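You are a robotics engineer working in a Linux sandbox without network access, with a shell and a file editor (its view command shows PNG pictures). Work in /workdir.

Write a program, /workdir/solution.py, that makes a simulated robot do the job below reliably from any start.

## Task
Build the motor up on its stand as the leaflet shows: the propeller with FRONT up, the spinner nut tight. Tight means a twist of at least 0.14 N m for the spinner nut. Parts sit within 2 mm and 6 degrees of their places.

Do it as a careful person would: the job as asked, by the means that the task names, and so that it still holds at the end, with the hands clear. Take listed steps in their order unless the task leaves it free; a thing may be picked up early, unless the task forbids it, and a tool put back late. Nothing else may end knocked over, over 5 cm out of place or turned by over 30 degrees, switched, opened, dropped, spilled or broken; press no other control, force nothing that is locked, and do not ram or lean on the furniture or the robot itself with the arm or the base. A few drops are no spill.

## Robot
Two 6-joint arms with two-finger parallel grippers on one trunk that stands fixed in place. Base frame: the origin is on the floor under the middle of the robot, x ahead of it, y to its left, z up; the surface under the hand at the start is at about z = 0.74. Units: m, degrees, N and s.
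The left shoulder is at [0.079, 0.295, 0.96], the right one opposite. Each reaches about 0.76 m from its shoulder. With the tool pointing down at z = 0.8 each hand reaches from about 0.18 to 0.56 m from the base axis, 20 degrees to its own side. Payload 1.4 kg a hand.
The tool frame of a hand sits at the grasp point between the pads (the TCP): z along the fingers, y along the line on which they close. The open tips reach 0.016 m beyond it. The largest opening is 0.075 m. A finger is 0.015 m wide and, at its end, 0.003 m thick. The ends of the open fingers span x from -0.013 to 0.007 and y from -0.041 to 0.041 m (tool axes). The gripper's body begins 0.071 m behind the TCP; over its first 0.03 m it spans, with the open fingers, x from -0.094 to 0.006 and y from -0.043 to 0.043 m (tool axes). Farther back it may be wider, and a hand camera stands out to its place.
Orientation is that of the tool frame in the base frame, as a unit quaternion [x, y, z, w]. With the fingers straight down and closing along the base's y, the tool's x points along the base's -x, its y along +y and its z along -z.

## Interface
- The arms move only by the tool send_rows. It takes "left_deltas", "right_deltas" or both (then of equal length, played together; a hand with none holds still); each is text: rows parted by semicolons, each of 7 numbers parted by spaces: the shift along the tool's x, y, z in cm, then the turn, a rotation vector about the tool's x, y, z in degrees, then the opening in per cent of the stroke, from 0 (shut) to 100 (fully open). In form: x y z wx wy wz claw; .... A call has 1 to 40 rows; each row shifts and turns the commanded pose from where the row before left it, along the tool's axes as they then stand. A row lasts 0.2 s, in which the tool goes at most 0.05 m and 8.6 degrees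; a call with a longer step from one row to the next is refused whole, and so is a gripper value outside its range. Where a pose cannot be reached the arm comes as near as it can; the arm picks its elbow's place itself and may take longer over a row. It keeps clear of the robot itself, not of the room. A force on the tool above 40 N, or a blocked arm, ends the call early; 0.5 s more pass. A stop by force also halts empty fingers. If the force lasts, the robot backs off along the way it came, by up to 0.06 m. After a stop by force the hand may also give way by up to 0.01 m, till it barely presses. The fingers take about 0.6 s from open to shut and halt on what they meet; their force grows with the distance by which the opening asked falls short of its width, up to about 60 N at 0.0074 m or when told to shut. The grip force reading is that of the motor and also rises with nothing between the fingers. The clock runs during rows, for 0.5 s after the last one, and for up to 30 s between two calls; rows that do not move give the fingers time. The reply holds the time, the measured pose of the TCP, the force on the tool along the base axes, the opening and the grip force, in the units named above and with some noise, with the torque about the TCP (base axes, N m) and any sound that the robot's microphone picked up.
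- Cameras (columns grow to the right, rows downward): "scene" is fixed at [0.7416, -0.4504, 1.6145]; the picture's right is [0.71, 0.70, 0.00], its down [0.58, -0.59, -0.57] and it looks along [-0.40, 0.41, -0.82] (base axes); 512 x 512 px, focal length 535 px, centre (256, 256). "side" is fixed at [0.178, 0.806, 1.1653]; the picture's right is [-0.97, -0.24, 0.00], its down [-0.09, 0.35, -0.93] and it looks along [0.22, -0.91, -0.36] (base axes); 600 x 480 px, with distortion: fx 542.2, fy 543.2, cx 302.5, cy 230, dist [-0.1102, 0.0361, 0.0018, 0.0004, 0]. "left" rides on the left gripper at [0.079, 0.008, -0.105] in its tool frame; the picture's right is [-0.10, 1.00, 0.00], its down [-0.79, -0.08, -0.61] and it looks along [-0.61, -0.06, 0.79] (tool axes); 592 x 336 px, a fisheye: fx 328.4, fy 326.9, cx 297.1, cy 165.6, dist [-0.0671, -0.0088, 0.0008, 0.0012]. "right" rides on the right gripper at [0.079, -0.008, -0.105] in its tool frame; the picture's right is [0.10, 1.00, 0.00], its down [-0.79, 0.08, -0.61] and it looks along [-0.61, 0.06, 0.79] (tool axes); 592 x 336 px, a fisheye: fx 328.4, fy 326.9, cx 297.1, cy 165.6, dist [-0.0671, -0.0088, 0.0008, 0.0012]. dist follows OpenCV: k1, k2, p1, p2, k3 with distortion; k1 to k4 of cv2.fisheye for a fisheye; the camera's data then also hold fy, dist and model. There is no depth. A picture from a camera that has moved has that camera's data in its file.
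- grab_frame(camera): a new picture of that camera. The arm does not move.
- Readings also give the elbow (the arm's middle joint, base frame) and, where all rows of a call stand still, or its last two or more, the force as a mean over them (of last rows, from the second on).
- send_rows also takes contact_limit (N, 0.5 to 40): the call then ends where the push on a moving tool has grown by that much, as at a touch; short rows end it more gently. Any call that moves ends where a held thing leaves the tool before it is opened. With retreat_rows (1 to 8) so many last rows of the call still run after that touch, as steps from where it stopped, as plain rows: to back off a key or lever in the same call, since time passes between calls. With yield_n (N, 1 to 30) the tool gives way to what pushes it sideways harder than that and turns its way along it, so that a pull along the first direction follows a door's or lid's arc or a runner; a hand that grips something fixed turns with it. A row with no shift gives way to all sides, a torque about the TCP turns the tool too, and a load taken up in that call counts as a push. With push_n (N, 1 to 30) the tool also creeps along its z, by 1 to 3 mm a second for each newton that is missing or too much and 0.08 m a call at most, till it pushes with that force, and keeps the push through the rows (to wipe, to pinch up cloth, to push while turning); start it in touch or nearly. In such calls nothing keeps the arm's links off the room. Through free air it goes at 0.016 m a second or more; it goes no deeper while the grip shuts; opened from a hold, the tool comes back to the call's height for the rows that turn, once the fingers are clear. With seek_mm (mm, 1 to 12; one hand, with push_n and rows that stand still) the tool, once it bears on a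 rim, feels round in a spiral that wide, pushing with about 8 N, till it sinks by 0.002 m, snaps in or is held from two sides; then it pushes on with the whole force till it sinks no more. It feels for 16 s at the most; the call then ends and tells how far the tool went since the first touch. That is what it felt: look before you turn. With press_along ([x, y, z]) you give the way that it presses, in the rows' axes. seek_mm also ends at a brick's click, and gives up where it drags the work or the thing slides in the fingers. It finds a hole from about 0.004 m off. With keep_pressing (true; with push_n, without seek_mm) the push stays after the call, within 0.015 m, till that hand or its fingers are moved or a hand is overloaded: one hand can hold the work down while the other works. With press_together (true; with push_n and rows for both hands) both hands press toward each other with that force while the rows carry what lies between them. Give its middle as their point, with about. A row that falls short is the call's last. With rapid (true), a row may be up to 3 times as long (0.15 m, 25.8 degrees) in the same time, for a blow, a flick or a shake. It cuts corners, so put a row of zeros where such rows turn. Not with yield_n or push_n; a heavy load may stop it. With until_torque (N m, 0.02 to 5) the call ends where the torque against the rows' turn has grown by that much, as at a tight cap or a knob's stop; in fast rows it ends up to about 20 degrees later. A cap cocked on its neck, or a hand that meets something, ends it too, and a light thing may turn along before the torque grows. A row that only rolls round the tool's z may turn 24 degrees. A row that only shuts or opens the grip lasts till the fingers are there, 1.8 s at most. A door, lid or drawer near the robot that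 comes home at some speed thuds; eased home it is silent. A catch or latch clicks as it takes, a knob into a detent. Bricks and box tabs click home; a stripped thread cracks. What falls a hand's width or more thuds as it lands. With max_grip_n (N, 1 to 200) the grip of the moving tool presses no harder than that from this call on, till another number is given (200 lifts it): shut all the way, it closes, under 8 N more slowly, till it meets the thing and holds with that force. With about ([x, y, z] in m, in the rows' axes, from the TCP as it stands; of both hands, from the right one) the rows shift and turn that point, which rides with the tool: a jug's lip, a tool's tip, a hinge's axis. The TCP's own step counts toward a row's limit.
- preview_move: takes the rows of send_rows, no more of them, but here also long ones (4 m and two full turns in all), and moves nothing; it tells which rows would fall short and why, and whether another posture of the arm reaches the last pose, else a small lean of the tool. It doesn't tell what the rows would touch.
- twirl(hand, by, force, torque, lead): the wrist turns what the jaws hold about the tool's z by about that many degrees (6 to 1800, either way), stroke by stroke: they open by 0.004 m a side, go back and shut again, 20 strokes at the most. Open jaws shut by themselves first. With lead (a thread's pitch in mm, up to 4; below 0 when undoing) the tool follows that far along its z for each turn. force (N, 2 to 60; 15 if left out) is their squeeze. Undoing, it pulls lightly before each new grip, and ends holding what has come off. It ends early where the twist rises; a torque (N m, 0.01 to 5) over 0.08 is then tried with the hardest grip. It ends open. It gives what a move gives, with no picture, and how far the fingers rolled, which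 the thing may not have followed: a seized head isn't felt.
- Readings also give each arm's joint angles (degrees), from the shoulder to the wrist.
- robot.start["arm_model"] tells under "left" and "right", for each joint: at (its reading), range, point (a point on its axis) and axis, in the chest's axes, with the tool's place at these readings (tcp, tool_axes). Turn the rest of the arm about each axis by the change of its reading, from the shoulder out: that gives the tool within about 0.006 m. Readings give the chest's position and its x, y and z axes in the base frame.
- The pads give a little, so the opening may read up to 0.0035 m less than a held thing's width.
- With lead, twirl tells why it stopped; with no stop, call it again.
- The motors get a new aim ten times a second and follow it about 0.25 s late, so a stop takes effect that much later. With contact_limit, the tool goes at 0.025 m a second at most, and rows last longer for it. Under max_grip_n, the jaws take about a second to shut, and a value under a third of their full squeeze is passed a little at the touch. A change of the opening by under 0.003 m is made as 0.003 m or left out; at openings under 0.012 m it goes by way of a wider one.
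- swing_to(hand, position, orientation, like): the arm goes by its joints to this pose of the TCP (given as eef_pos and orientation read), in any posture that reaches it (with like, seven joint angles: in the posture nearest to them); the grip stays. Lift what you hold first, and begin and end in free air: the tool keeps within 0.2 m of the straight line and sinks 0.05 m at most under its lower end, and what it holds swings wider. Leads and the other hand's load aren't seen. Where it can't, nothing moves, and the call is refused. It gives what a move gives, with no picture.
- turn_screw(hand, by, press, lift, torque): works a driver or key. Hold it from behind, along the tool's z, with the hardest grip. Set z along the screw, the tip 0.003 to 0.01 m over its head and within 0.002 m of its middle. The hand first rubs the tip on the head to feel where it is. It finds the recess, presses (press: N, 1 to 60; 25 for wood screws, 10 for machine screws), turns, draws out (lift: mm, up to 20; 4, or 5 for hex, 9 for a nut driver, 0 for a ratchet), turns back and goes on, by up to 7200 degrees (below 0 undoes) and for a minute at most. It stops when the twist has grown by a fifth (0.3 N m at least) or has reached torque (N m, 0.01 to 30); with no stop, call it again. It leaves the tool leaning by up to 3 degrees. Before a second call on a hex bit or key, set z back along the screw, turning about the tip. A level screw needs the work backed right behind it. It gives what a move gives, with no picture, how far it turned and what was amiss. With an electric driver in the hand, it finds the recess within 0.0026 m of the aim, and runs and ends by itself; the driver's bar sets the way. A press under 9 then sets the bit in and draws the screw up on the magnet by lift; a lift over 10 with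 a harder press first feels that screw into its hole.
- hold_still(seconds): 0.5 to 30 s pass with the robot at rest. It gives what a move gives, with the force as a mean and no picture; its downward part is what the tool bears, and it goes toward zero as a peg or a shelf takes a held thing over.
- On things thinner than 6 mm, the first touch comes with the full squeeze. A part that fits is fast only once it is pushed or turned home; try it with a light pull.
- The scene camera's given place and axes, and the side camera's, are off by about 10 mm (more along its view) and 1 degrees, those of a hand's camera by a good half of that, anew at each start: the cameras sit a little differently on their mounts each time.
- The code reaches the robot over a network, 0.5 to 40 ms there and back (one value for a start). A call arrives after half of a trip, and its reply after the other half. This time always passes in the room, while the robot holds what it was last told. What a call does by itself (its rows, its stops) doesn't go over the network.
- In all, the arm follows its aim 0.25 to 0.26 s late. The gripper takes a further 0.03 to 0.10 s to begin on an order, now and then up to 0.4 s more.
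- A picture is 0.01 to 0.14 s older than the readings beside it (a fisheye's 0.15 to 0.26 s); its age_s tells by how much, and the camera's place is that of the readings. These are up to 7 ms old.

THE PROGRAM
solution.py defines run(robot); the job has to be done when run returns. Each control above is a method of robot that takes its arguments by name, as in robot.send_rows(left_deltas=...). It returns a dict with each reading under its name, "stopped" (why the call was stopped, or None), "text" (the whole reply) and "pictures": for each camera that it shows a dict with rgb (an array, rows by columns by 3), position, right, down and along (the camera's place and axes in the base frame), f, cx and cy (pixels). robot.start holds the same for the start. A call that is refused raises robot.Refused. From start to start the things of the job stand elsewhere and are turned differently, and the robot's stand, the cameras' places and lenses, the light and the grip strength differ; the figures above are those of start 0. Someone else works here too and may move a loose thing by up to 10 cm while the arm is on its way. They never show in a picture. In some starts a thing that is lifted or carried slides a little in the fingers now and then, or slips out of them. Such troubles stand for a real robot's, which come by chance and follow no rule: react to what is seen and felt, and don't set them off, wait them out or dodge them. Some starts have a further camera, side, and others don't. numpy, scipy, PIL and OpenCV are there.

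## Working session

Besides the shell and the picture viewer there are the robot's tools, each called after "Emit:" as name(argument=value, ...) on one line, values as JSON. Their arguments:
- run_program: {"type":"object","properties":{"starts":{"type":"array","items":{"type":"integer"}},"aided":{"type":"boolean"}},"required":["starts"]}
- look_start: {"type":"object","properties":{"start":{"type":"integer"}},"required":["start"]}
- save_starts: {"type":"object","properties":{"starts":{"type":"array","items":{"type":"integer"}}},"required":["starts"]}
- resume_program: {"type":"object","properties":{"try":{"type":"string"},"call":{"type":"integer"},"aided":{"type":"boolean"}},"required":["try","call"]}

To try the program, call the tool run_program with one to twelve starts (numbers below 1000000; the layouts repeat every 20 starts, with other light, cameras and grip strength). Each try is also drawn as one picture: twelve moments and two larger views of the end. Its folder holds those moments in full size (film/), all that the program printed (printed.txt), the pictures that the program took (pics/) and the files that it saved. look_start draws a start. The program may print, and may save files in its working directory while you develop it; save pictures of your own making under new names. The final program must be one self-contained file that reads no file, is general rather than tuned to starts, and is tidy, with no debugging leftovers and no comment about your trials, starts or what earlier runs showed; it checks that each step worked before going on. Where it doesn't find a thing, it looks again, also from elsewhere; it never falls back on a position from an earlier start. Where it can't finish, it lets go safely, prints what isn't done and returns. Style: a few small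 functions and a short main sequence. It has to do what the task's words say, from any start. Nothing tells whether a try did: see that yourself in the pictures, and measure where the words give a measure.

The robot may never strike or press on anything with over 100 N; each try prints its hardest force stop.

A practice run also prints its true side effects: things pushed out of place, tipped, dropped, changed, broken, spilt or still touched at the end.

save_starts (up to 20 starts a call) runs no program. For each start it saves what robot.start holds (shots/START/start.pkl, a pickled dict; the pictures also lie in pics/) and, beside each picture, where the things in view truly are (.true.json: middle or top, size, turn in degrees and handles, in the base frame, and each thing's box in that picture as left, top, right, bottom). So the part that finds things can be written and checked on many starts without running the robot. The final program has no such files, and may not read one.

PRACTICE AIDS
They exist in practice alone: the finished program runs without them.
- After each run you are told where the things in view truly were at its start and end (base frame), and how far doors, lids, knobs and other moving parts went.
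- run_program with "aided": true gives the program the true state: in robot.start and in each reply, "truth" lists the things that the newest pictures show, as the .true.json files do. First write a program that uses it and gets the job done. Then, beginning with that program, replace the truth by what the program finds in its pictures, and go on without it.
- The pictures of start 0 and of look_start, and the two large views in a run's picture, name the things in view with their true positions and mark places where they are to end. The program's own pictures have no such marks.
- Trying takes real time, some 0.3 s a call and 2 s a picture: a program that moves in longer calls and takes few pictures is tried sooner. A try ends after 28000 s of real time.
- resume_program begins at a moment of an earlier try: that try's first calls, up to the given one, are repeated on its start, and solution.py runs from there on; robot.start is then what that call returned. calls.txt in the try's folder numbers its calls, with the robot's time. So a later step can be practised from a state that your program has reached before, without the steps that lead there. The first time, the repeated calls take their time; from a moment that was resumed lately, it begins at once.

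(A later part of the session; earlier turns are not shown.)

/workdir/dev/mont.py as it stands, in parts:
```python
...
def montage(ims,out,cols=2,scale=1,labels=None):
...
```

```bash
cd /workdir && ls -la . dev src runs && cat src/a_vision.py
```

```text
.:
total 44
drwxr-xr-x  9 agent agent 4096 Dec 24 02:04 .
drwxr-xr-x 22 root  root  4096 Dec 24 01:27 ..
drwxr-xr-x  2 agent agent 4096 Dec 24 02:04 dev
drwxr-xr-x  2 agent agent 4096 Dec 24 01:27 pics
drwxr-xr-x  8 agent agent 4096 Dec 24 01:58 runs
drwxr-xr-x 22 agent agent 4096 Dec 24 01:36 shots
-rw-r--r--  1 agent agent 5341 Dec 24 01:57 solution.py
drwxr-xr-x  2 agent agent 4096 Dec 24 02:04 src
drwxr-xr-x  3 agent agent 4096 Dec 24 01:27 start0
drwxr-xr-x  2 agent agent 4096 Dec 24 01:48 view

dev:
total 27668
drwxr-xr-x 2 agent agent     4096 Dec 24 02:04 .
drwxr-xr-x 9 agent agent     4096 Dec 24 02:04 ..
-rw-r--r-- 1 agent agent     1671 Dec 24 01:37 base0.py
-rw-r--r-- 1 agent agent     3968 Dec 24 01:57 base1.py
-rw-r--r-- 1 agent agent     2148 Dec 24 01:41 cam0.py
-rw-r--r-- 1 agent agent     2697 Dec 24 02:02 fing.py
-rw-r--r-- 1 agent agent     2428 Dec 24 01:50 fit0.py
-rw-r--r-- 1 agent agent     3360 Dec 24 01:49 grid0.py
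-rw-r--r-- 1 agent agent     1163 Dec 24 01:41 kin0.py
-rw-r--r-- 1 agent agent     1056 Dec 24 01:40 mont.py
-rw-r--r-- 1 agent agent     2344 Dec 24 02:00 prof.py
-rw-r--r-- 1 agent agent     1542 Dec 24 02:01 prof2.py
-rw-r--r-- 1 agent agent    13213 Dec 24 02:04 startposes.pkl
-rw-r--r-- 1 agent agent      856 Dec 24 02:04 t1.py
-rw-r--r-- 1 agent agent 28261897 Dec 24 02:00 v4.pkl

runs:
total 32
drwxr-xr-x 8 agent agent 4096 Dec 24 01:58 .
drwxr-xr-x 9 agent agent 4096 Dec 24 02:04 ..
drwxr-xr-x 3 agent agent 4096 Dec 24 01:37 002_start12
drwxr-xr-x 4 agent agent 4096 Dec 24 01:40 003_start0
drwxr-xr-x 4 agent agent 4096 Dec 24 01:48 004_start4
drwxr-xr-x 4 agent agent 4096 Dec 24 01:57 005_start4
drwxr-xr-x 4 agent agent 4096 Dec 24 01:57 005_start5
drwxr-xr-x 4 agent agent 4096 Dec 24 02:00 006_start4

src:
total 28
drwxr-xr-x 2 agent agent  4096 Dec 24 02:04 .
drwxr-xr-x 9 agent agent  4096 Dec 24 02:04 ..
-rw-r--r-- 1 agent agent 18976 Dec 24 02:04 a_vision.py
"""Builds the motor up on its stand: stator, bell, drive hub, backplate, propeller, washer, nut.

All places are in the board's frame: z = 0 on its top, x and y along its printed grid. The grid
tells the true pose of a hand camera in each picture, which corrects the arm's own readings.
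Lengths are in metres; poses are 4 x 4 matrices.
"""
from dataclasses import dataclass
from functools import cached_property

import cv2
import numpy as np
from scipy import ndimage
from scipy.spatial.transform import Rotation

MM = 0.001
GRID = 0.05
BOARD_HEIGHT = 0.752
UP = np.array([0.0, 0.0, 1.0])


# ---------------------------------------------------------------- the parts

@dataclass(frozen=True)
class Shape:
    """A round thing. Its pieces, bottom first, are convex stacks of (radius, height) rings in mm."""
    name: str
    colour: str
    pieces: tuple
    marks: tuple = ()     # rings that show on top faces
    rest: float = 0.0     # height of its foot where it is laid out

    @property
    def radius(self):
        return max(r for r, _ in self.pieces[0]) * MM

    @property
    def height(self):
        return self.pieces[0][-1][1] * MM


SHAFT = ((3.9, 30), (3.9, 66.2), (3.3, 67))
STAND = Shape('stand', 'black', (((25, 50), (25, 56)), ((10, 58),), ((7, 58), (7, 82.7), (6, 84))),
              ((3, 83.6),))
STATOR = Shape('stator', 'copper', (((20.1, 2), (20.1, 20), (17.5, 21.7)),), ((11, 22), (7.2, 21.6)))
BELL = Shape('bell', 'red', (((25, 0), (25, 27.5), (22.6, 30)), SHAFT), ((22.6, 30),))
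HUB = Shape('drive hub', 'yellow', (((13, 0), (13, 7.8)),), ((12.8, 8), (4.4, 7.8)), 0.012)
BACKPLATE = Shape('backplate', 'blue', (((23, 0), (23, 4.8)),), ((22.8, 5), (4.4, 4.8)), 0.012)
PROPELLER = Shape('propeller', 'orange', (((11.1, 0), (11.1, 10.5)),), ((11, 10.5), (4.2, 10.5)), 0.012)
WASHER = Shape('washer', 'metal', (((12, 0), (12, 3.8)),), ((11.9, 3.9), (4.5, 3.9)), 0.012)
NUT = Shape('spinner nut', 'metal',
            (((12.6, 0), (12.8, 12), (11.8, 21), (9.9, 27), (7.6, 31), (4.6, 34), (1.8, 35.4)),))


# ---------------------------------------------------------------- geometry

def unit(v):
    return v / (np.linalg.norm(v, axis=-1, keepdims=True) + 1e-12)


def pose(position=(0, 0, 0), turn=(0, 0, 0)):
    """A pose from a position and a rotation vector or matrix."""
    result = np.eye(4)
    result[:3, :3] = turn if np.ndim(turn) == 2 else Rotation.from_rotvec(turn).as_matrix()
    result[:3, 3] = position
    return result


def inverse(a):
    return pose(-a[:3, 3] @ a[:3, :3], a[:3, :3].T)


def apply(a, points):
    return np.asarray(points) @ a[:3, :3].T + a[:3, 3]


def moved(a, shift=(0, 0, 0), turn=(0, 0, 0), about=None):
    """The pose turned about a point (its own origin if none is given), then shifted."""
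    about = a[:3, 3] if about is None else np.asarray(about)
    return pose(about + shift, turn) @ pose(-about) @ a


def difference(a, b):
    """The shift and the rotation vector that take pose b to pose a."""
    return np.r_[a[:3, 3] - b[:3, 3], Rotation.from_matrix(a[:3, :3] @ b[:3, :3].T).as_rotvec()]


def maximise(score, spread, rounds=10, count=250):
    """Cross-entropy search around zero; score(candidates, fine) rates many candidates at once."""
    rng = np.random.default_rng(0)
    mean, cov = np.zeros(len(spread)), np.eye(len(spread))
    for step in range(rounds):
        tried = rng.multivariate_normal(mean, cov, count * (4 if step == 0 else 1))
        best = tried[np.argsort(-score(tried * spread, step >= rounds // 3))[:count // 10]]
        mean, cov = best.mean(0), 1.4 * np.cov(best.T) + 0.03 * cov
    return mean * spread


def displaced(points, moves, about):
    """The points under each of many moves (shift, rotation vector) about one point."""
    turns = Rotation.from_rotvec(moves[:, 3:]).as_matrix()
    return (points - about) @ turns.transpose(0, 2, 1) + (about + moves[:, :3])[:, None]


# ---------------------------------------------------------------- pictures

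def sample(image, pixels):
    pixels = pixels.astype(np.float32)
    return cv2.remap(image, pixels[..., 0], pixels[..., 1], cv2.INTER_CUBIC)


def ramp(value, low, high):
    return np.clip((value - low) / (high - low), 0, 1)


class View:
    """A picture of a hand's fisheye camera, with that camera's pose."""

    def __init__(self, picture):
        self.rgb = picture['rgb'].astype(np.float32)
        axes = np.column_stack([picture['right'], picture['down'], picture['along']])
        self.pose = pose(picture['position'], Rotation.from_matrix(axes).as_matrix())
        self.focal = np.array([picture['f'], picture.get('fy', picture['f'])])
        self.centre = np.array([picture['cx'], picture['cy']])
        self.lens = np.r_[np.asarray(picture['dist'])[::-1], 1.0]
        self.grippers = []    # (tool pose, opening) of the hands that may hide things
        self.on_grid = False

    def project(self, points):
        local = (points - self.pose[:3, 3]) @ self.pose[:3, :3]
        off_axis = np.hypot(local[..., 0], local[..., 1]) + 1e-12
        angle = np.minimum(np.arctan2(off_axis, local[..., 2]), 1.5)
        scale = angle * np.polyval(self.lens, angle ** 2) / off_axis
        return local[..., :2] * scale[..., None] * self.focal + self.centre

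    def rays(self, pixels):
        """Unit directions in the camera's axes."""
        flat = (pixels - self.centre) / self.focal
        angle = bent = np.linalg.norm(flat, axis=-1, keepdims=True)
        for _ in range(8):
            angle = bent / np.polyval(self.lens, angle ** 2)
        return np.concatenate([unit(flat) * np.sin(angle), np.cos(angle)], -1)

    def shows(self, points):
        """Which points lie in the picture and not behind a gripper."""
        pixels = self.project(points)
        seen = np.all((pixels > 3) & (pixels < np.array(self.rgb.shape[1::-1]) - 4), axis=-1)
        sight = points[:, None] + unit(self.pose[:3, 3] - points)[:, None] * (
            np.linalg.norm(self.pose[:3, 3] - points, axis=1)[:, None] * np.linspace(0, 0.95, 120) ** 2)[..., None]
        for tool, opening in self.grippers:
            seen &= ~in_gripper(apply(inverse(tool), sight), opening).any(1)
        return seen

    @cached_property
    def tints(self):
        """Logarithms of red, of blue over green and of brightness, all relative to the board's."""
        r, g, b = np.log(cv2.GaussianBlur(self.rgb, (0, 0), 1.2) + 4).transpose(2, 0, 1)
        board = (2 * g - r - b > 0.25) & (g > r) & (g > b) & (g > 3.6)
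        return [t - np.median(t[board] if board.any() else t) for t in (r - g, b - g, g)]

    @cached_property
    def colours(self):
        """For each colour, how much each pixel has it (0 to 1)."""
        red, blue, light = self.tints
        grey = ramp(red + blue, 0.08, 0.25) * ramp(red, 0.75, 0.55) * ramp(blue - red, 0.2, 0.08)
        warm = ramp(red, 0.55, 0.75) * ramp(red, 1.6, 1.35) * ramp(blue, 0.1, -0.1)
        return {
            'green': ramp(np.hypot(red, blue), 0.22, 0.12) * ramp(light, -1.0, -0.7),
            'black': grey * ramp(light, 0.35, 0.1),
            'metal': grey * ramp(light, -0.45, -0.15),
            'red': ramp(red, 0.8, 1.1) * ramp(blue, -0.35, -0.15),
            'orange': warm,
            'copper': warm,
            'yellow': ramp(red, 0.15, 0.3) * ramp(red, 0.8, 0.65) * ramp(blue, -0.25, -0.45),
            'blue': ramp(blue, 0.38, 0.52) * ramp(red, 0.4, 0.25),
        }

    @cached_property
    def edges(self):
        """Coarse and fine maps of edge strength, as vectors at twice the edge normal's angle."""
        gx, gy = (ndimage.gaussian_filter(self.rgb, (0.9, 0.9, 0), order=o) for o in ((0, 1, 0), (1, 0, 0)))
        doubled = np.dstack([(gx * gx - gy * gy).sum(2), (2 * gx * gy).sum(2)])
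        strength = np.sqrt(np.linalg.norm(doubled, axis=2))
        around = cv2.GaussianBlur(strength, (0, 0), 4) + 1.5 * np.median(strength)
        fine = unit(doubled) * np.sqrt(strength / around)[..., None] / 1.5
        return cv2.GaussianBlur(fine, (0, 0), 1.5), fine


def in_gripper(points, opening):
    """Which points (tool axes) lie in a finger or the gripper's body, with a little margin."""
    x, y, back = points[..., 0], np.abs(points[..., 1]) - opening / 2, 0.017 - points[..., 2]
    finger = (back > 0) & (x > -0.008 - 0.72 * back) & (y > -0.0005) & (y < 0.004 + 0.1 * back + 4 * back ** 2)
    body = (back > 0.078) & (x > -0.12)
    return (finger | body) & (x < 0.008) & (y < 0.026) & (back < 0.25)


# ---------------------------------------------------------------- the camera on its mount

FINGER_OUTLINE = np.array([(-37.8, 0, -29), (-6.2, 0, 16), (6.9, 0, 16), (6.9, 2.7, 16),
                           (6.7, 7.3, -9.7), (6.7, 13.5, -25)]) * MM


def find_mount(view, nominal, opening):
    """The camera's true pose in the tool's frame, from the outline of the dark fingers."""
    view.pose = nominal
    points, ahead = [], []
    for side in (-1, 1):
        corners = (FINGER_OUTLINE + [0, opening / 2, 0]) * [1, side, 1]
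        for a, b, count in zip(corners, corners[1:], (16, 6, 4, 10, 10)):
            points += [a + (b - a) * (i + 0.5) / count for i in range(count)]
            ahead += [unit(b - a) * side * 1e-4] * count
    points = np.array(points)
    normals = unit(view.project(points + ahead) - view.project(points))[:, ::-1] * [1, -1]
    slopes = [np.dstack([ndimage.gaussian_filter(view.rgb[..., 1], blur, order=o) for o in ((0, 1), (1, 0))])
              for blur in (2.5, 0.9)]
    slopes = [s / np.sqrt(np.linalg.norm(s, axis=2, keepdims=True) + 0.5) for s in slopes]

    def score(moves, fine):
        pixels = view.project(displaced(points, moves, np.zeros(3)))
        return (sample(slopes[fine], pixels) * normals).sum(-1).mean(1) - 100 * (moves[:, 3:] ** 2).sum(1)

    move = maximise(score, np.array([8, 5, 8, 5, 5, 5]) * 1e-3, rounds=14, count=1000)
    return inverse(pose(move[:3], move[3:])) @ nominal


# ---------------------------------------------------------------- the camera over the grid

def grid_points(view):
    """Pixels on the board's thin bright lines, their normals and their weights."""
    grey = np.log(view.rgb @ np.float32([0.3, 0.55, 0.15]) + 8)
    gx, gy, gxx, gyy, gxy = (ndimage.gaussian_filter(grey, 1.2, order=o)
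                             for o in ((0, 1), (1, 0), (0, 2), (2, 0), (1, 1)))
    split = np.hypot((gxx - gyy) / 2, gxy)
    bend = split - (gxx + gyy) / 2
    angle = 0.5 * np.arctan2(-2 * gxy, gyy - gxx)
    normal = np.dstack([np.cos(angle), np.sin(angle)])
    to_crest = normal * ((gx * normal[..., 0] + gy * normal[..., 1]) / np.maximum(bend, 1e-9))[..., None]
    board = ndimage.binary_erosion(view.colours['green'] > 0.3, iterations=4)
    noise = np.median(split[board]) if board.any() else 1.0
    crest = board & (np.abs(to_crest).max(2) <= 0.5) & (bend > 4 * noise) & (split > 1.8 * noise)
    return np.argwhere(crest)[:, ::-1] + to_crest[crest], normal[crest], np.minimum(bend[crest] / noise / 10, 1)


def on_board(camera, rays):
    """Where rays (camera axes) meet the board's plane."""
    world = rays @ camera[:3, :3].T
    return camera[:2, 3] - world[:, :2] * camera[2, 3] / np.minimum(world[:, 2:], -1e-3)


def search_grid(camera, rays, across, pivot):
    """A rough camera pose from one that is some degrees off: the one that makes the lines most regular."""
    def waves(moves):
        turns = Rotation.from_rotvec(moves[:, :3]).as_matrix()
        eye = pivot + turns @ (camera[:3, 3] - pivot) + moves[:, 3:] * UP
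        world = rays @ (turns @ camera[:3, :3]).transpose(0, 2, 1)
        place = eye[:, across] - world[:, np.arange(len(rays)), across] * eye[:, 2:] / np.minimum(world[..., 2], -1e-3)
        return np.exp(2j * np.pi * place / GRID) @ np.eye(2)[across]

    move = maximise(lambda moves, _: np.abs(waves(moves)).sum(1), np.array([0.05, 0.05, 0.05, 0.008]), 6, 1000)
    shift = -np.angle(waves(move[None])[0]) * GRID / (2 * np.pi)
    return moved(camera, np.r_[shift, move[3]], move[:3], pivot)


def fit_grid(view, pivot, rough):
    """Corrects view.pose by the grid. Returns how sure that is (an information matrix), or None."""
    pixels, normals, weights = grid_points(view)
    rays = view.rays(pixels)
    places = on_board(view.pose, rays)
    along = np.abs(unit(on_board(view.pose, view.rays(pixels + normals[:, ::-1] * [1, -1])) - places))
    across = along.argmin(1)
    pixel_size = np.abs(on_board(view.pose, view.rays(pixels + normals)) - places)[np.arange(len(rays)), across]
    usable = (along.min(1) < 0.42) & (pixel_size < 0.003) & (pixel_size > 1e-5)
    if usable.sum() < 150:
        return None
    rays, across, pixel_size, weights = (a[usable] for a in (rays, across, pixel_size, weights))
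    some = slice(None, None, len(rays) // 400 + 1)
    camera = search_grid(view.pose, rays[some], across[some], pivot) if rough else view.pose

    def misses(move):
        place = on_board(moved(camera, move[:3], move[3:], pivot), rays)[np.arange(len(rays)), across]
        return ((place + GRID / 2) % GRID - GRID / 2) / pixel_size

    move = np.zeros(6)
    for width in (20, 16, 12, 9, 6, 4, 3, 2, 1.5, 1.5, 1.5):
        miss = misses(move)
        slope = np.column_stack([misses(move + step) - miss for step in np.eye(6) * 1e-6]) / 1e-6
        weight = weights * ramp((miss / width) ** 2, 1, 0) ** 2 * (np.abs(slope).max(1) < 1e5)
        information = slope.T @ (slope * weight[:, None])
        move -= np.linalg.solve(information + 1e4 * width * np.eye(6), slope.T @ (weight * miss))
    hits = np.abs(misses(move)) < 1
    view.stats = (len(hits), round(hits.mean(), 2), np.bincount(across[hits], minlength=2))  #DBG
    if hits.mean() < 0.55 or np.bincount(across[hits], minlength=2).min() < 30:
        return None
    view.pose, view.on_grid = moved(camera, move[:3], move[3:], pivot), True
    return information


# ---------------------------------------------------------------- parts in pictures

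def ring(radius, height, count=72):
    angle = np.linspace(0, 2 * np.pi, count, endpoint=False)
    return np.column_stack([radius * np.cos(angle), radius * np.sin(angle), np.full(count, height)]) * MM


def resampled(loop, spacing):
    """Evenly spaced points along a closed loop."""
    loop = np.vstack([loop, loop[:1]])
    length = np.r_[0, np.cumsum(np.linalg.norm(np.diff(loop, axis=0), axis=1))]
    at = np.linspace(0, length[-1], max(12, int(length[-1] / spacing)), endpoint=False)
    return np.column_stack([np.interp(at, length, column) for column in loop.T])


class Outline:
    """The edges that a shape at about a given pose shows in a view."""

    def __init__(self, shape, view, where, spacing=1.2 * MM):
        self.shape, self.view, self.about = shape, view, apply(where, UP * shape.height / 2)
        loops, hulls = [], []
        for piece in shape.pieces:
            points = apply(where, np.vstack([ring(*r) for r in piece]))
            pixels = view.project(points).astype(np.float32)
            order = cv2.convexHull(pixels, returnPoints=False)[:, 0]
            loops.append((points[order], piece[-1][1]))
            hulls.append((pixels[order], piece[-1][1]))
        loops += [(apply(where, ring(*mark)), mark[1]) for mark in shape.marks]
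        rows = []
        for index, (loop, top) in enumerate(loops):
            points = resampled(loop, spacing)
            pixels = view.project(points)
            normals = unit(np.roll(pixels, -1, 0) - np.roll(pixels, 1, 0))[:, ::-1] * [1, -1]
            free = [all(cv2.pointPolygonTest(hull, tuple(p), False) < 0 for hull, high in hulls if high > top + 1)
                    for p in pixels]
            rows.append(np.column_stack([points, normals, np.full(len(points), index)])[free])
        rows = np.vstack(rows)
        seen = view.shows(rows[:, :3])
        self.share = seen.mean()
        self.points, self.normals, self.rim = rows[seen, :3], rows[seen, 3:5], rows[seen, 5] == 0

    def rate(self, moves, fine):
        """For each move, how well the edges fit and how well the colour does."""
        pixels = self.view.project(displaced(np.vstack([self.points, self.about]), moves, self.about))
        pixels, middle = pixels[:, :-1], pixels[:, -1:]
        nx, ny = self.normals.T
        edge = (sample(self.view.edges[fine], pixels) * np.column_stack([nx * nx - ny * ny, 2 * nx * ny])).sum(-1)
        colour, rim = self.view.colours[self.shape.colour], pixels[:, self.rim]
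        middle = rim.mean(1, keepdims=True)
        inside = sum(sample(colour, middle + (rim - middle) * k).mean(1) for k in (0.5, 0.8)) / 2
        outside = sample(colour, middle + (rim - middle) * 1.25).mean(1)
        return edge.mean(1), inside - (outside if self.shape is not STAND else 0.3)


def outlines(shape, views, where, **options):
    found = [Outline(shape, view, where, **options) for view in views]
    return [o for o in found if o.share > 0.3 and o.rim.sum() > 5]


def rating(seen, moves, fine, colour_weight):
    rates = [o.rate(moves, fine) for o in seen]
    return np.average([edge + colour_weight * colour for edge, colour in rates], 0, [o.share for o in seen])


def refine(shape, views, where, spread):
    """The best pose near the given one, and its (edge, colour) fit.

    spread: how far off the given one may be, in mm sideways, mm in height and degrees of tilt.
    """
    side, up, tilt = spread[0] * MM, spread[1] * MM, np.radians(spread[2])
    spread = np.array([side, side, up, tilt, tilt, 0])
    for limit in (np.inf, 1):
        seen = outlines(shape, views, where)
        if not seen:
            return where, np.zeros(2)
        move = maximise(lambda moves, fine: rating(seen, moves, fine or limit == 1, 0.1 if fine else 0.6),
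                        np.minimum(spread, limit * np.array([MM, MM, MM, 0.03, 0.03, 1])))
        where = moved(where, move[:3], move[3:], seen[0].about)
    return where, np.average([o.rate(move[None], True) for o in seen], 0, [o.share for o in seen])[:, 0]


def candidates(shape, views, centre, reach):
    """Upright poses within reach of a centre at which the shape may stand, best first."""
    tile = 0.03
    steps = np.arange(-tile / 2, tile / 2, 2 * MM)
    moves = np.array([(x, y, 0, 0, 0, 0) for x in steps for y in steps])
    found = []
    for x, y in np.ndindex(*(2 * np.ceil(np.array(reach) / tile).astype(int) + 1)):
        place = np.r_[centre[:2] + (np.array([x, y]) - np.ceil(np.array(reach) / tile)) * tile, shape.rest]
        tops = (place + UP * 0.7 * shape.height + moves[:, :3])[None]
        if max(sample(v.colours[shape.colour], v.project(tops)).mean() for v in views) > 0.03:
            seen = outlines(shape, views, pose(place), spacing=3 * MM)
            if seen:
                rates = rating(seen, moves, False, 0.6) * min(1.0, 0.5 + 0.3 * sum(o.share for o in seen))
                found.append((rates.max(), pose(place + moves[rates.argmax(), :3])))
    return [where for _, where in sorted(found, key=lambda f: -f[0])]
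```

```bash
cd /workdir && cat dev/kin0.py dev/base1.py dev/mont.py && cat solution.py | head -150
```

```text
class Kin:
    def __init__(s, m, chest):
        use=[i for i in range(7) if np.linalg.norm(m['axis'][i])>0.5]
        s.use=use
        s.q0=np.radians(m['at'])[use]; s.lim=np.radians(m['range'])[use]
        s.pt=np.array(m['point'])[use]+chest; s.ax=np.array(m['axis'])[use]; s.ax/=np.linalg.norm(s.ax,axis=1)[:,None]
        s.p0=np.array(m['tcp'])+chest; s.R0=Rot.from_matrix(np.array(m['tool_axes']).T).as_matrix()
    def fk(s,q):
        R,t=np.eye(3),np.zeros(3); A=[];P=[]
        for T,a,c in zip(Rot.from_rotvec(s.ax*(q-s.q0)[:,None]).as_matrix(),s.ax,s.pt):
            A.append(R@a); P.append(R@c+t)
            t=t+R@(c-T@c); R=R@T
        p=R@s.p0+t; A=np.array(A)
        s.P=np.array(P)
        return p,R@s.R0,np.vstack([np.cross(A,p-s.P).T,A.T])
    def ik(s,p,R,q):
        q=q.copy()
        for _ in range(60):
            p1,R1,J=s.fk(q)
            e=np.r_[p-p1,Rot.from_matrix(R@R1.T).as_rotvec()*0.2]; J=J*np.r_[1,1,1,.2,.2,.2][:,None]
            if np.abs(e).max()<1e-6: break
            d=np.linalg.solve(J.T@J+1e-5*np.eye(6),J.T@e)
            q=np.clip(q+d*min(1,0.3/np.abs(d).max()),*s.lim.T)
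        return q,np.linalg.norm(e)
import numpy as np, pickle, time
from scipy.spatial.transform import Rotation as Rot
np.set_printoptions(precision=4, suppress=True, linewidth=160)
DOWN = Rot.from_quat([0,1,0,0])
LOG=[]
class Arm:
    def __init__(s, robot, side):
        s.robot, s.side = robot, side
        s.r = robot.start
        s.cp, s.cR = s.pos(), s.rot()
        s.claw = 100
    def pos(s): return np.array(s.r[s.side+'_eef_pos'])
    def rot(s): return Rot.from_quat(s.r[s.side+'_orientation'])
    def rows(s, p, R, step=0.03, ang=7, still=2):
        d = (s.cR.inv()*R).as_rotvec()
        n = int(max(1, np.ceil(np.linalg.norm(p-s.cp)/step), np.ceil(np.degrees(np.linalg.norm(d))/ang)))
        out=[]
        for i in range(n):
            Ri = s.cR*Rot.from_rotvec(d*i/n)
            out.append([*(Ri.inv().apply((p-s.cp)/n)*100), *np.degrees(d/n), s.claw])
        return out+[[0]*6+[s.claw]]*still
    def go(s, p, R=None, step=0.03, still=2, **kw):
        p=np.array(p,float); R = s.cR if R is None else R
        rows=s.rows(p,R,step,still=still)
        s.r = s.robot.send_rows(**{s.side+'_deltas': '; '.join(' '.join('%.4f'%v for v in r) for r in rows)}, **kw)
        s.cp, s.cR = p, R
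        print(s.side,'t',s.r['t'],'cmd',p,'err mm',(s.pos()-p)*1000,'deg',np.degrees((s.rot()*R.inv()).as_rotvec()).round(2),'F',s.r[s.side+'_wrist_force'],s.r['stopped'], list(s.r['pictures']))
        return s.r
def shot(robot, cam, tag=''):
    r=robot.grab_frame(camera=cam)
    LOG.append((tag,cam,r))
    return r
def dump():
    pickle.dump(LOG,open('log.pkl','wb'))
def tilt(pitch, yaw=0):
    return Rot.from_euler('z',yaw,degrees=True)*Rot.from_euler('y',-pitch,degrees=True)*DOWN
class Kin:
    def __init__(s, m, chest):
        use=[i for i in range(7) if np.linalg.norm(m['axis'][i])>0.5]
        s.use=use
        s.q0=np.radians(m['at'])[use]; s.lim=np.radians(m['range'])[use]
        s.pt=np.array(m['point'])[use]+chest; s.ax=np.array(m['axis'])[use]; s.ax/=np.linalg.norm(s.ax,axis=1)[:,None]
        s.p0=np.array(m['tcp'])+chest; s.R0=Rot.from_matrix(np.array(m['tool_axes']).T).as_matrix()
    def fk(s,q):
        R,t=np.eye(3),np.zeros(3); A=[];P=[]
        for T,a,c in zip(Rot.from_rotvec(s.ax*(q-s.q0)[:,None]).as_matrix(),s.ax,s.pt):
            A.append(R@a); P.append(R@c+t)
            t=t+R@(c-T@c); R=R@T
        p=R@s.p0+t; A=np.array(A)
        s.P=np.array(P)
        return p,R@s.R0,np.vstack([np.cross(A,p-s.P).T,A.T])
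    def ik(s,p,R,q):
        q=q.copy()
        for _ in range(60):
            p1,R1,J=s.fk(q)
            e=np.r_[p-p1,Rot.from_matrix(R@R1.T).as_rotvec()*0.2]; J=J*np.r_[1,1,1,.2,.2,.2][:,None]
            if np.abs(e).max()<1e-6: break
            d=np.linalg.solve(J.T@J+1e-5*np.eye(6),J.T@e)
            q=np.clip(q+d*min(1,0.3/np.abs(d).max()),*s.lim.T)
        return q,np.linalg.norm(e)
class Arm1(Arm):
    def __init__(s,robot,side):
        super().__init__(robot,side)
        s.K=Kin(robot.start['arm_model'][side],np.array(robot.start['chest position']))
        s.sh=s.K.pt[0]
    def az(s,p): return np.degrees(np.arctan2(p[1]-s.sh[1],p[0]-s.sh[0]))
    def ok(s,p,R): return s.K.ik(np.array(p),R.as_matrix(),s.K.q0)[1]<1e-4
    def go(s,p,R=None,tag='',**kw):
        R=s.cR if R is None else R
        if not s.ok(p,R): print('skip',p); return
        r=super().go(p,R,**kw)
        LOG.append((tag,'move',dict(r,side=s.side,cp=s.cp,cR=s.cR.as_matrix())))
        return r
    def view(s,p,pitch,dyaw,tag=''):
        if s.go(p,tilt(pitch,s.az(p)+dyaw)): shot(s.robot,s.side,tag)
def where(r,name): return np.array([t for t in r['truth'] if t['name']==name][0]['centre'])
def qsend(A,qs,**kw):
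    rows=[]
    for q in qs:
        p,R,_=A.K.fk(q); R=Rot.from_matrix(R)
        rows.append([*(A.cR.inv().apply(p-A.cp)*100),*(A.cR.inv()*R).as_rotvec(degrees=True),A.claw]); A.cp,A.cR=p,R
    A.r=A.robot.send_rows(**{A.side+'_deltas': '; '.join(' '.join('%.5f'%v for v in r) for r in rows)}, **kw)
    return A.r
import sys,glob,cv2,numpy as np,os
def montage(ims,out,cols=2,scale=1,labels=None):
    ims=[cv2.resize(i,None,fx=scale,fy=scale,interpolation=cv2.INTER_CUBIC if scale>1 else cv2.INTER_AREA) for i in ims]
    h=max(i.shape[0] for i in ims); w=max(i.shape[1] for i in ims)
    rows=(len(ims)+cols-1)//cols
    M=np.zeros((rows*h,cols*w,3),np.uint8)
    for k,i in enumerate(ims):
        r,c=divmod(k,cols); M[r*h:r*h+i.shape[0],c*w:c*w+i.shape[1]]=i
        if labels: cv2.putText(M,str(labels[k]),(c*w+3,r*h+14),0,0.45,(0,255,255),1,cv2.LINE_AA)
    cv2.imwrite(out,M)
if __name__=='__main__':
    out,cols,scale=sys.argv[1],int(sys.argv[2]),float(sys.argv[3]); fs=sys.argv[4:]
    crop=None
    if ',' in fs[0] and not os.path.exists(fs[0]): crop=list(map(int,fs[0].split(','))); fs=fs[1:]
    ims=[cv2.imread(f) for f in fs]
    if crop: ims=[i[crop[1]:crop[3],crop[0]:crop[2]] for i in ims]
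    g=float(os.environ.get('GAM',1))
    ims=[(255*(i/255.)**g).astype(np.uint8) for i in ims]
    montage(ims,out,cols,scale,[os.path.basename(f) for f in fs])
import numpy as np, pickle, time
from scipy.spatial.transform import Rotation as Rot
np.set_printoptions(precision=4, suppress=True, linewidth=160)
DOWN = Rot.from_quat([0,1,0,0])
LOG=[]
class Arm:
    def __init__(s, robot, side):
        s.robot, s.side = robot, side
        s.r = robot.start
        s.cp, s.cR = s.pos(), s.rot()
        s.claw = 100
    def pos(s): return np.array(s.r[s.side+'_eef_pos'])
    def rot(s): return Rot.from_quat(s.r[s.side+'_orientation'])
    def rows(s, p, R, step=0.03, ang=7, still=2):
        d = (s.cR.inv()*R).as_rotvec()
        n = int(max(1, np.ceil(np.linalg.norm(p-s.cp)/step), np.ceil(np.degrees(np.linalg.norm(d))/ang)))
        out=[]
        for i in range(n):
            Ri = s.cR*Rot.from_rotvec(d*i/n)
            out.append([*(Ri.inv().apply((p-s.cp)/n)*100), *np.degrees(d/n), s.claw])
        return out+[[0]*6+[s.claw]]*still
    def go(s, p, R=None, step=0.03, still=2, **kw):
        p=np.array(p,float); R = s.cR if R is None else R
        rows=s.rows(p,R,step,still=still)
        s.r = s.robot.send_rows(**{s.side+'_deltas': '; '.join(' '.join('%.4f'%v for v in r) for r in rows)}, **kw)
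        s.cp, s.cR = p, R
        print(s.side,'t',s.r['t'],'cmd',p,'err mm',(s.pos()-p)*1000,'deg',np.degrees((s.rot()*R.inv()).as_rotvec()).round(2),'F',s.r[s.side+'_wrist_force'],s.r['stopped'], list(s.r['pictures']))
        return s.r
def shot(robot, cam, tag=''):
    r=robot.grab_frame(camera=cam)
    LOG.append((tag,cam,r))
    return r
def dump():
    pickle.dump(LOG,open('log.pkl','wb'))
def tilt(pitch, yaw=0):
    return Rot.from_euler('z',yaw,degrees=True)*Rot.from_euler('y',-pitch,degrees=True)*DOWN
class Kin:
    def __init__(s, m, chest):
        use=[i for i in range(7) if np.linalg.norm(m['axis'][i])>0.5]
        s.use=use
        s.q0=np.radians(m['at'])[use]; s.lim=np.radians(m['range'])[use]
        s.pt=np.array(m['point'])[use]+chest; s.ax=np.array(m['axis'])[use]; s.ax/=np.linalg.norm(s.ax,axis=1)[:,None]
        s.p0=np.array(m['tcp'])+chest; s.R0=Rot.from_matrix(np.array(m['tool_axes']).T).as_matrix()
    def fk(s,q):
        R,t=np.eye(3),np.zeros(3); A=[];P=[]
        for T,a,c in zip(Rot.from_rotvec(s.ax*(q-s.q0)[:,None]).as_matrix(),s.ax,s.pt):
            A.append(R@a); P.append(R@c+t)
            t=t+R@(c-T@c); R=R@T
        p=R@s.p0+t; A=np.array(A)
        s.P=np.array(P)
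        return p,R@s.R0,np.vstack([np.cross(A,p-s.P).T,A.T])
    def ik(s,p,R,q):
        q=q.copy()
        for _ in range(60):
            p1,R1,J=s.fk(q)
            e=np.r_[p-p1,Rot.from_matrix(R@R1.T).as_rotvec()*0.2]; J=J*np.r_[1,1,1,.2,.2,.2][:,None]
            if np.abs(e).max()<1e-6: break
            d=np.linalg.solve(J.T@J+1e-5*np.eye(6),J.T@e)
            q=np.clip(q+d*min(1,0.3/np.abs(d).max()),*s.lim.T)
        return q,np.linalg.norm(e)
class Arm1(Arm):
    def __init__(s,robot,side):
        super().__init__(robot,side)
        s.K=Kin(robot.start['arm_model'][side],np.array(robot.start['chest position']))
        s.sh=s.K.pt[0]
    def az(s,p): return np.degrees(np.arctan2(p[1]-s.sh[1],p[0]-s.sh[0]))
    def ok(s,p,R): return s.K.ik(np.array(p),R.as_matrix(),s.K.q0)[1]<1e-4
    def go(s,p,R=None,tag='',**kw):
        R=s.cR if R is None else R
        if not s.ok(p,R): print('skip',p); return
        r=super().go(p,R,**kw)
        LOG.append((tag,'move',dict(r,side=s.side,cp=s.cp,cR=s.cR.as_matrix())))
        return r
    def view(s,p,pitch,dyaw,tag=''):
        if s.go(p,tilt(pitch,s.az(p)+dyaw)): shot(s.robot,s.side,tag)
def where(r,name): return np.array([t for t in r['truth'] if t['name']==name][0]['centre'])
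def qsend(A,qs,**kw):
    rows=[]
    for q in qs:
        p,R,_=A.K.fk(q); R=Rot.from_matrix(R)
        rows.append([*(A.cR.inv().apply(p-A.cp)*100),*(A.cR.inv()*R).as_rotvec(degrees=True),A.claw]); A.cp,A.cR=p,R
    A.r=A.robot.send_rows(**{A.side+'_deltas': '; '.join(' '.join('%.5f'%v for v in r) for r in rows)}, **kw)
    return A.r
def run(robot):
    L,R=Arm1(robot,'left'),Arm1(robot,'right')
    A=L; p0=np.array([0.42,0.1,0.88]); R0=tilt(20,A.az(p0))
    A.go(p0,R0,still=0)
    print(robot.preview_move(left_deltas='0 0 1 0 0 0 100')['text'])
    print(robot.preview_move(left_deltas='-30 0 0 0 0 0 100')['text'])
    d=np.radians([.3,-.8,.57,-.46,.38,.42])
    def show(tag): print(tag,'t',A.r['t'],((A.pos()-A.cp)*1000).round(1),(A.rot()*A.cR.inv()).as_rotvec(degrees=True).round(2),A.r['left_wrist_force'],A.r['stopped'])
    def dith():
        q=A.K.ik(A.cp,A.cR.as_matrix(),A.K.q0)[0]
        qsend(A,[q+d*a*(-1)**i for i,a in enumerate(np.linspace(2.5,0.8,10))]+[q]); show('   dither')
    def line(dz,n,**kw):
        p=A.cp.copy(); qsend(A,[A.K.ik(p+[0,0,dz*(i+1)/n],R0.as_matrix(),A.K.q0)[0] for i in range(n)],**kw); show('dz %.3f n %d %s'%(dz,n,kw))
    dith()
    line(-0.02,20); dith()
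    line(0.02,20); dith()
    line(-0.04,2); dith()
    line(0.04,2); dith()
    line(-0.02,5); line(0,1); line(0,1); line(0.02,5); line(0,1); line(0,1); dith()
    line(-0.02,5); line(-0.02,5); line(-0.02,5); line(-0.02,5); dith()
    line(-0.05,20,contact_limit=8); print(A.r['text'])
    line(0,2); line(-0.003,2); line(-0.003,2); line(-0.003,2); line(-0.003,2);line(0,2);line(0,2); line(0.03,4); dith()
    line(-0.015,3); line(0,15,push_n=8); print(A.r['text']); line(0,2); line(0.03,4); dith()
```

View /workdir/start0/pics/000_scene.png

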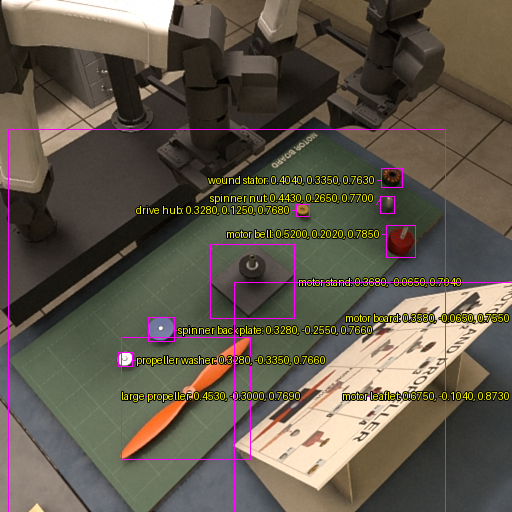

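```bash
cd /workdir && cat dev/t1.py dev/cam0.py && python3 -c "
import pickle
v=pickle.load(open('dev/v4.pkl','rb'))
print([(i,x['tag'],x['side']) for i,x in enumerate(v)])
print(v[0].keys(), v[0]['pic'].keys(), v[0]['move'].keys())
import sys; sys.path.insert(0,'dev')
from mont import montage
montage([x['pic']['rgb'][...,::-1].copy() for x in v[::3]],'view/a.png',4,0.66,[str(i*3)+x['tag'] for i,x in enumerate(v[::3])])
"
```

```text
import sys,time; sys.path.insert(0,'/workdir/src')
from cam0 import start,truth,Kin
from a_vision import *
np.set_printoptions(precision=2,suppress=True,linewidth=170)
import pickle
out={}
for i in range(20):
    s=start(i); T=truth(i); b=np.array(T['drive hub']['centre'])+[.03,-.19,0]; b[2]=.752
    out[i]=[]
    for h in ('left','right'):
        v=View(s['pictures'][h]); K=Kin(s['arm_model'][h],np.array([0,0,.96])); tool=pose(K.p0,K.R0)
        t0=time.time(); M=find_mount(v,inverse(tool)@v.pose,0.075); tool=moved(tool,-b); v.pose=tool@M; t1=time.time()
        I=fit_grid(v,tool[:3,3],True); d=difference(v.pose@inverse(M),tool)
        print(i,h,I is not None,getattr(v,'stats',0),d[:3]*1000,np.degrees(d[3:]),'%.1f %.1f'%(t1-t0,time.time()-t1))
        if I is not None: out[i].append((h,v.pose,M))
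pickle.dump(out,open('startposes.pkl','wb'))
import numpy as np, cv2, pickle, json, glob
from scipy.spatial.transform import Rotation as Rot
np.set_printoptions(precision=4, suppress=True, linewidth=160)
class View:
    def __init__(s,p):
        s.rgb=p['rgb']; s.p=np.array(p['position'],float)
        s.R=Rot.from_matrix(np.column_stack([p['right'],p['down'],p['along']])).as_matrix()
        s.f=np.array([p['f'],p.get('fy',p['f'])]); s.c=np.array([p['cx'],p['cy']]); s.model=p.get('model'); s.k=np.array(p.get('dist',np.zeros(5)))
    def project(s,P,R=None,p=None):
        R=s.R if R is None else R; p=s.p if p is None else p
        Q=(np.asarray(P)-p)@R
        if s.model=='fisheye':
            r=np.hypot(Q[...,0],Q[...,1])+1e-12; th=np.arctan2(r,Q[...,2]); t2=th*th
            d=th*(1+t2*(s.k[0]+t2*(s.k[1]+t2*(s.k[2]+t2*s.k[3]))))
            xy=Q[...,:2]*(d/r)[...,None]
        else:
            x,y=Q[...,0]/Q[...,2],Q[...,1]/Q[...,2]; r2=x*x+y*y; k=s.k
            g=1+r2*(k[0]+r2*(k[1]+r2*k[4]))
            xy=np.stack([x*g+2*k[2]*x*y+k[3]*(r2+2*x*x),y*g+k[2]*(r2+2*y*y)+2*k[3]*x*y],-1)
        return xy*s.f+s.c
def rectify(v,x0,x1,y0,y1,z,res):
    X,Y=np.meshgrid(np.arange(x0,x1,res),np.arange(y0,y1,res),indexing='ij')
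    uv=v.project(np.stack([X,Y,0*X+z],-1)).astype(np.float32)
    return cv2.remap(v.rgb,uv[...,0],uv[...,1],cv2.INTER_CUBIC)
def truth(i):
    th={}
    for f in glob.glob(f'/workdir/shots/{i%20}/pics/*.true.json'):
        for t in json.load(open(f))['things']: th[t['name']]=t
    return th
def start(i): return pickle.load(open(f'/workdir/shots/{i}/start.pkl','rb'))
exec(open('/workdir/dev/kin0.py').read())
def rays(s,uv):
    xy=(np.asarray(uv,float)-s.c)/s.f
    if s.model=='fisheye':
        d=np.hypot(xy[...,0],xy[...,1])+1e-12; th=d.copy()
        for _ in range(8):
            t2=th*th; th=d/(1+t2*(s.k[0]+t2*(s.k[1]+t2*(s.k[2]+t2*s.k[3]))))
        return np.concatenate([xy*(np.sin(th)/d)[...,None],np.cos(th)[...,None]],-1)
    xy=cv2.undistortPoints(xy.reshape(-1,1,2),np.eye(3),s.k).reshape(xy.shape)
    r=np.concatenate([xy,np.ones(xy.shape[:-1]+(1,))],-1)
    return r/np.linalg.norm(r,axis=-1,keepdims=True)
View.rays=rays
[(0, 'stand', 'right'), (1, 'stand', 'right'), (2, 'stand', 'right'), (3, 'stand', 'right'), (4, 'stand', 'right'), (5, 'stand', 'right'), (6, 'fr', 'right'), (7, 'fr', 'right'), (8, 'fr', 'right'), (9, 'fr', 'right'), (10, 'fr', 'right'), (11, 'fr', 'right'), (12, 'large propeller', 'right'), (13, 'large propeller', 'right'), (14, 'large propeller', 'right'), (15, 'large propeller', 'right'), (16, 'spinner backplate', 'right'), (17, 'spinner backplate', 'right'), (18, 'spinner backplate', 'right'), (19, 'spinner backplate', 'right'), (20, 'propeller washer', 'right'), (21, 'propeller washer', 'right'), (22, 'propeller washer', 'right'), (23, 'propeller washer', 'right'), (24, 'stand', 'left'), (25, 'stand', 'left'), (26, 'stand', 'left'), (27, 'drive hub', 'left'), (28, 'drive hub', 'left'), (29, 'drive hub', 'left'), (30, 'drive hub', 'left'),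 (31, 'drive hub', 'left'), (32, 'wound stator', 'left'), (33, 'wound stator', 'left'), (34, 'wound stator', 'left'), (35, 'wound stator', 'left'), (36, 'wound stator', 'left'), (37, 'spinner nut', 'left'), (38, 'spinner nut', 'left'), (39, 'spinner nut', 'left'), (40, 'spinner nut', 'left'), (41, 'spinner nut', 'left'), (42, 'motor bell', 'left'), (43, 'motor bell', 'left'), (44, 'motor bell', 'left'), (45, 'motor bell', 'left'), (46, 'motor bell', 'left')]
dict_keys(['tag', 'side', 'pic', 'R', 'p', 'move']) dict_keys(['position', 'right', 'down', 'along', 'f', 'cx', 'cy', 'fy', 'dist', 'model', 'age_s', 'rgb']) dict_keys(['stopped', 'text', 't', 'left_eef_pos', 'left_orientation', 'left_wrist_force', 'left_mean force', 'left_ft_torque', 'left_gripper_width', 'left_finger_force', 'left_joint angles', 'left_elbow', 'right_eef_pos', 'right_orientation', 'right_wrist_force', 'right_mean force', 'right_ft_torque', 'right_gripper_width', 'right_finger_force', 'right_joint angles', 'right_elbow', "right joints allow a turn about the tool's z of", 'chest position', 'chest axes', 'truth', 'pictures', 'side', 'cp', 'cR'])
```

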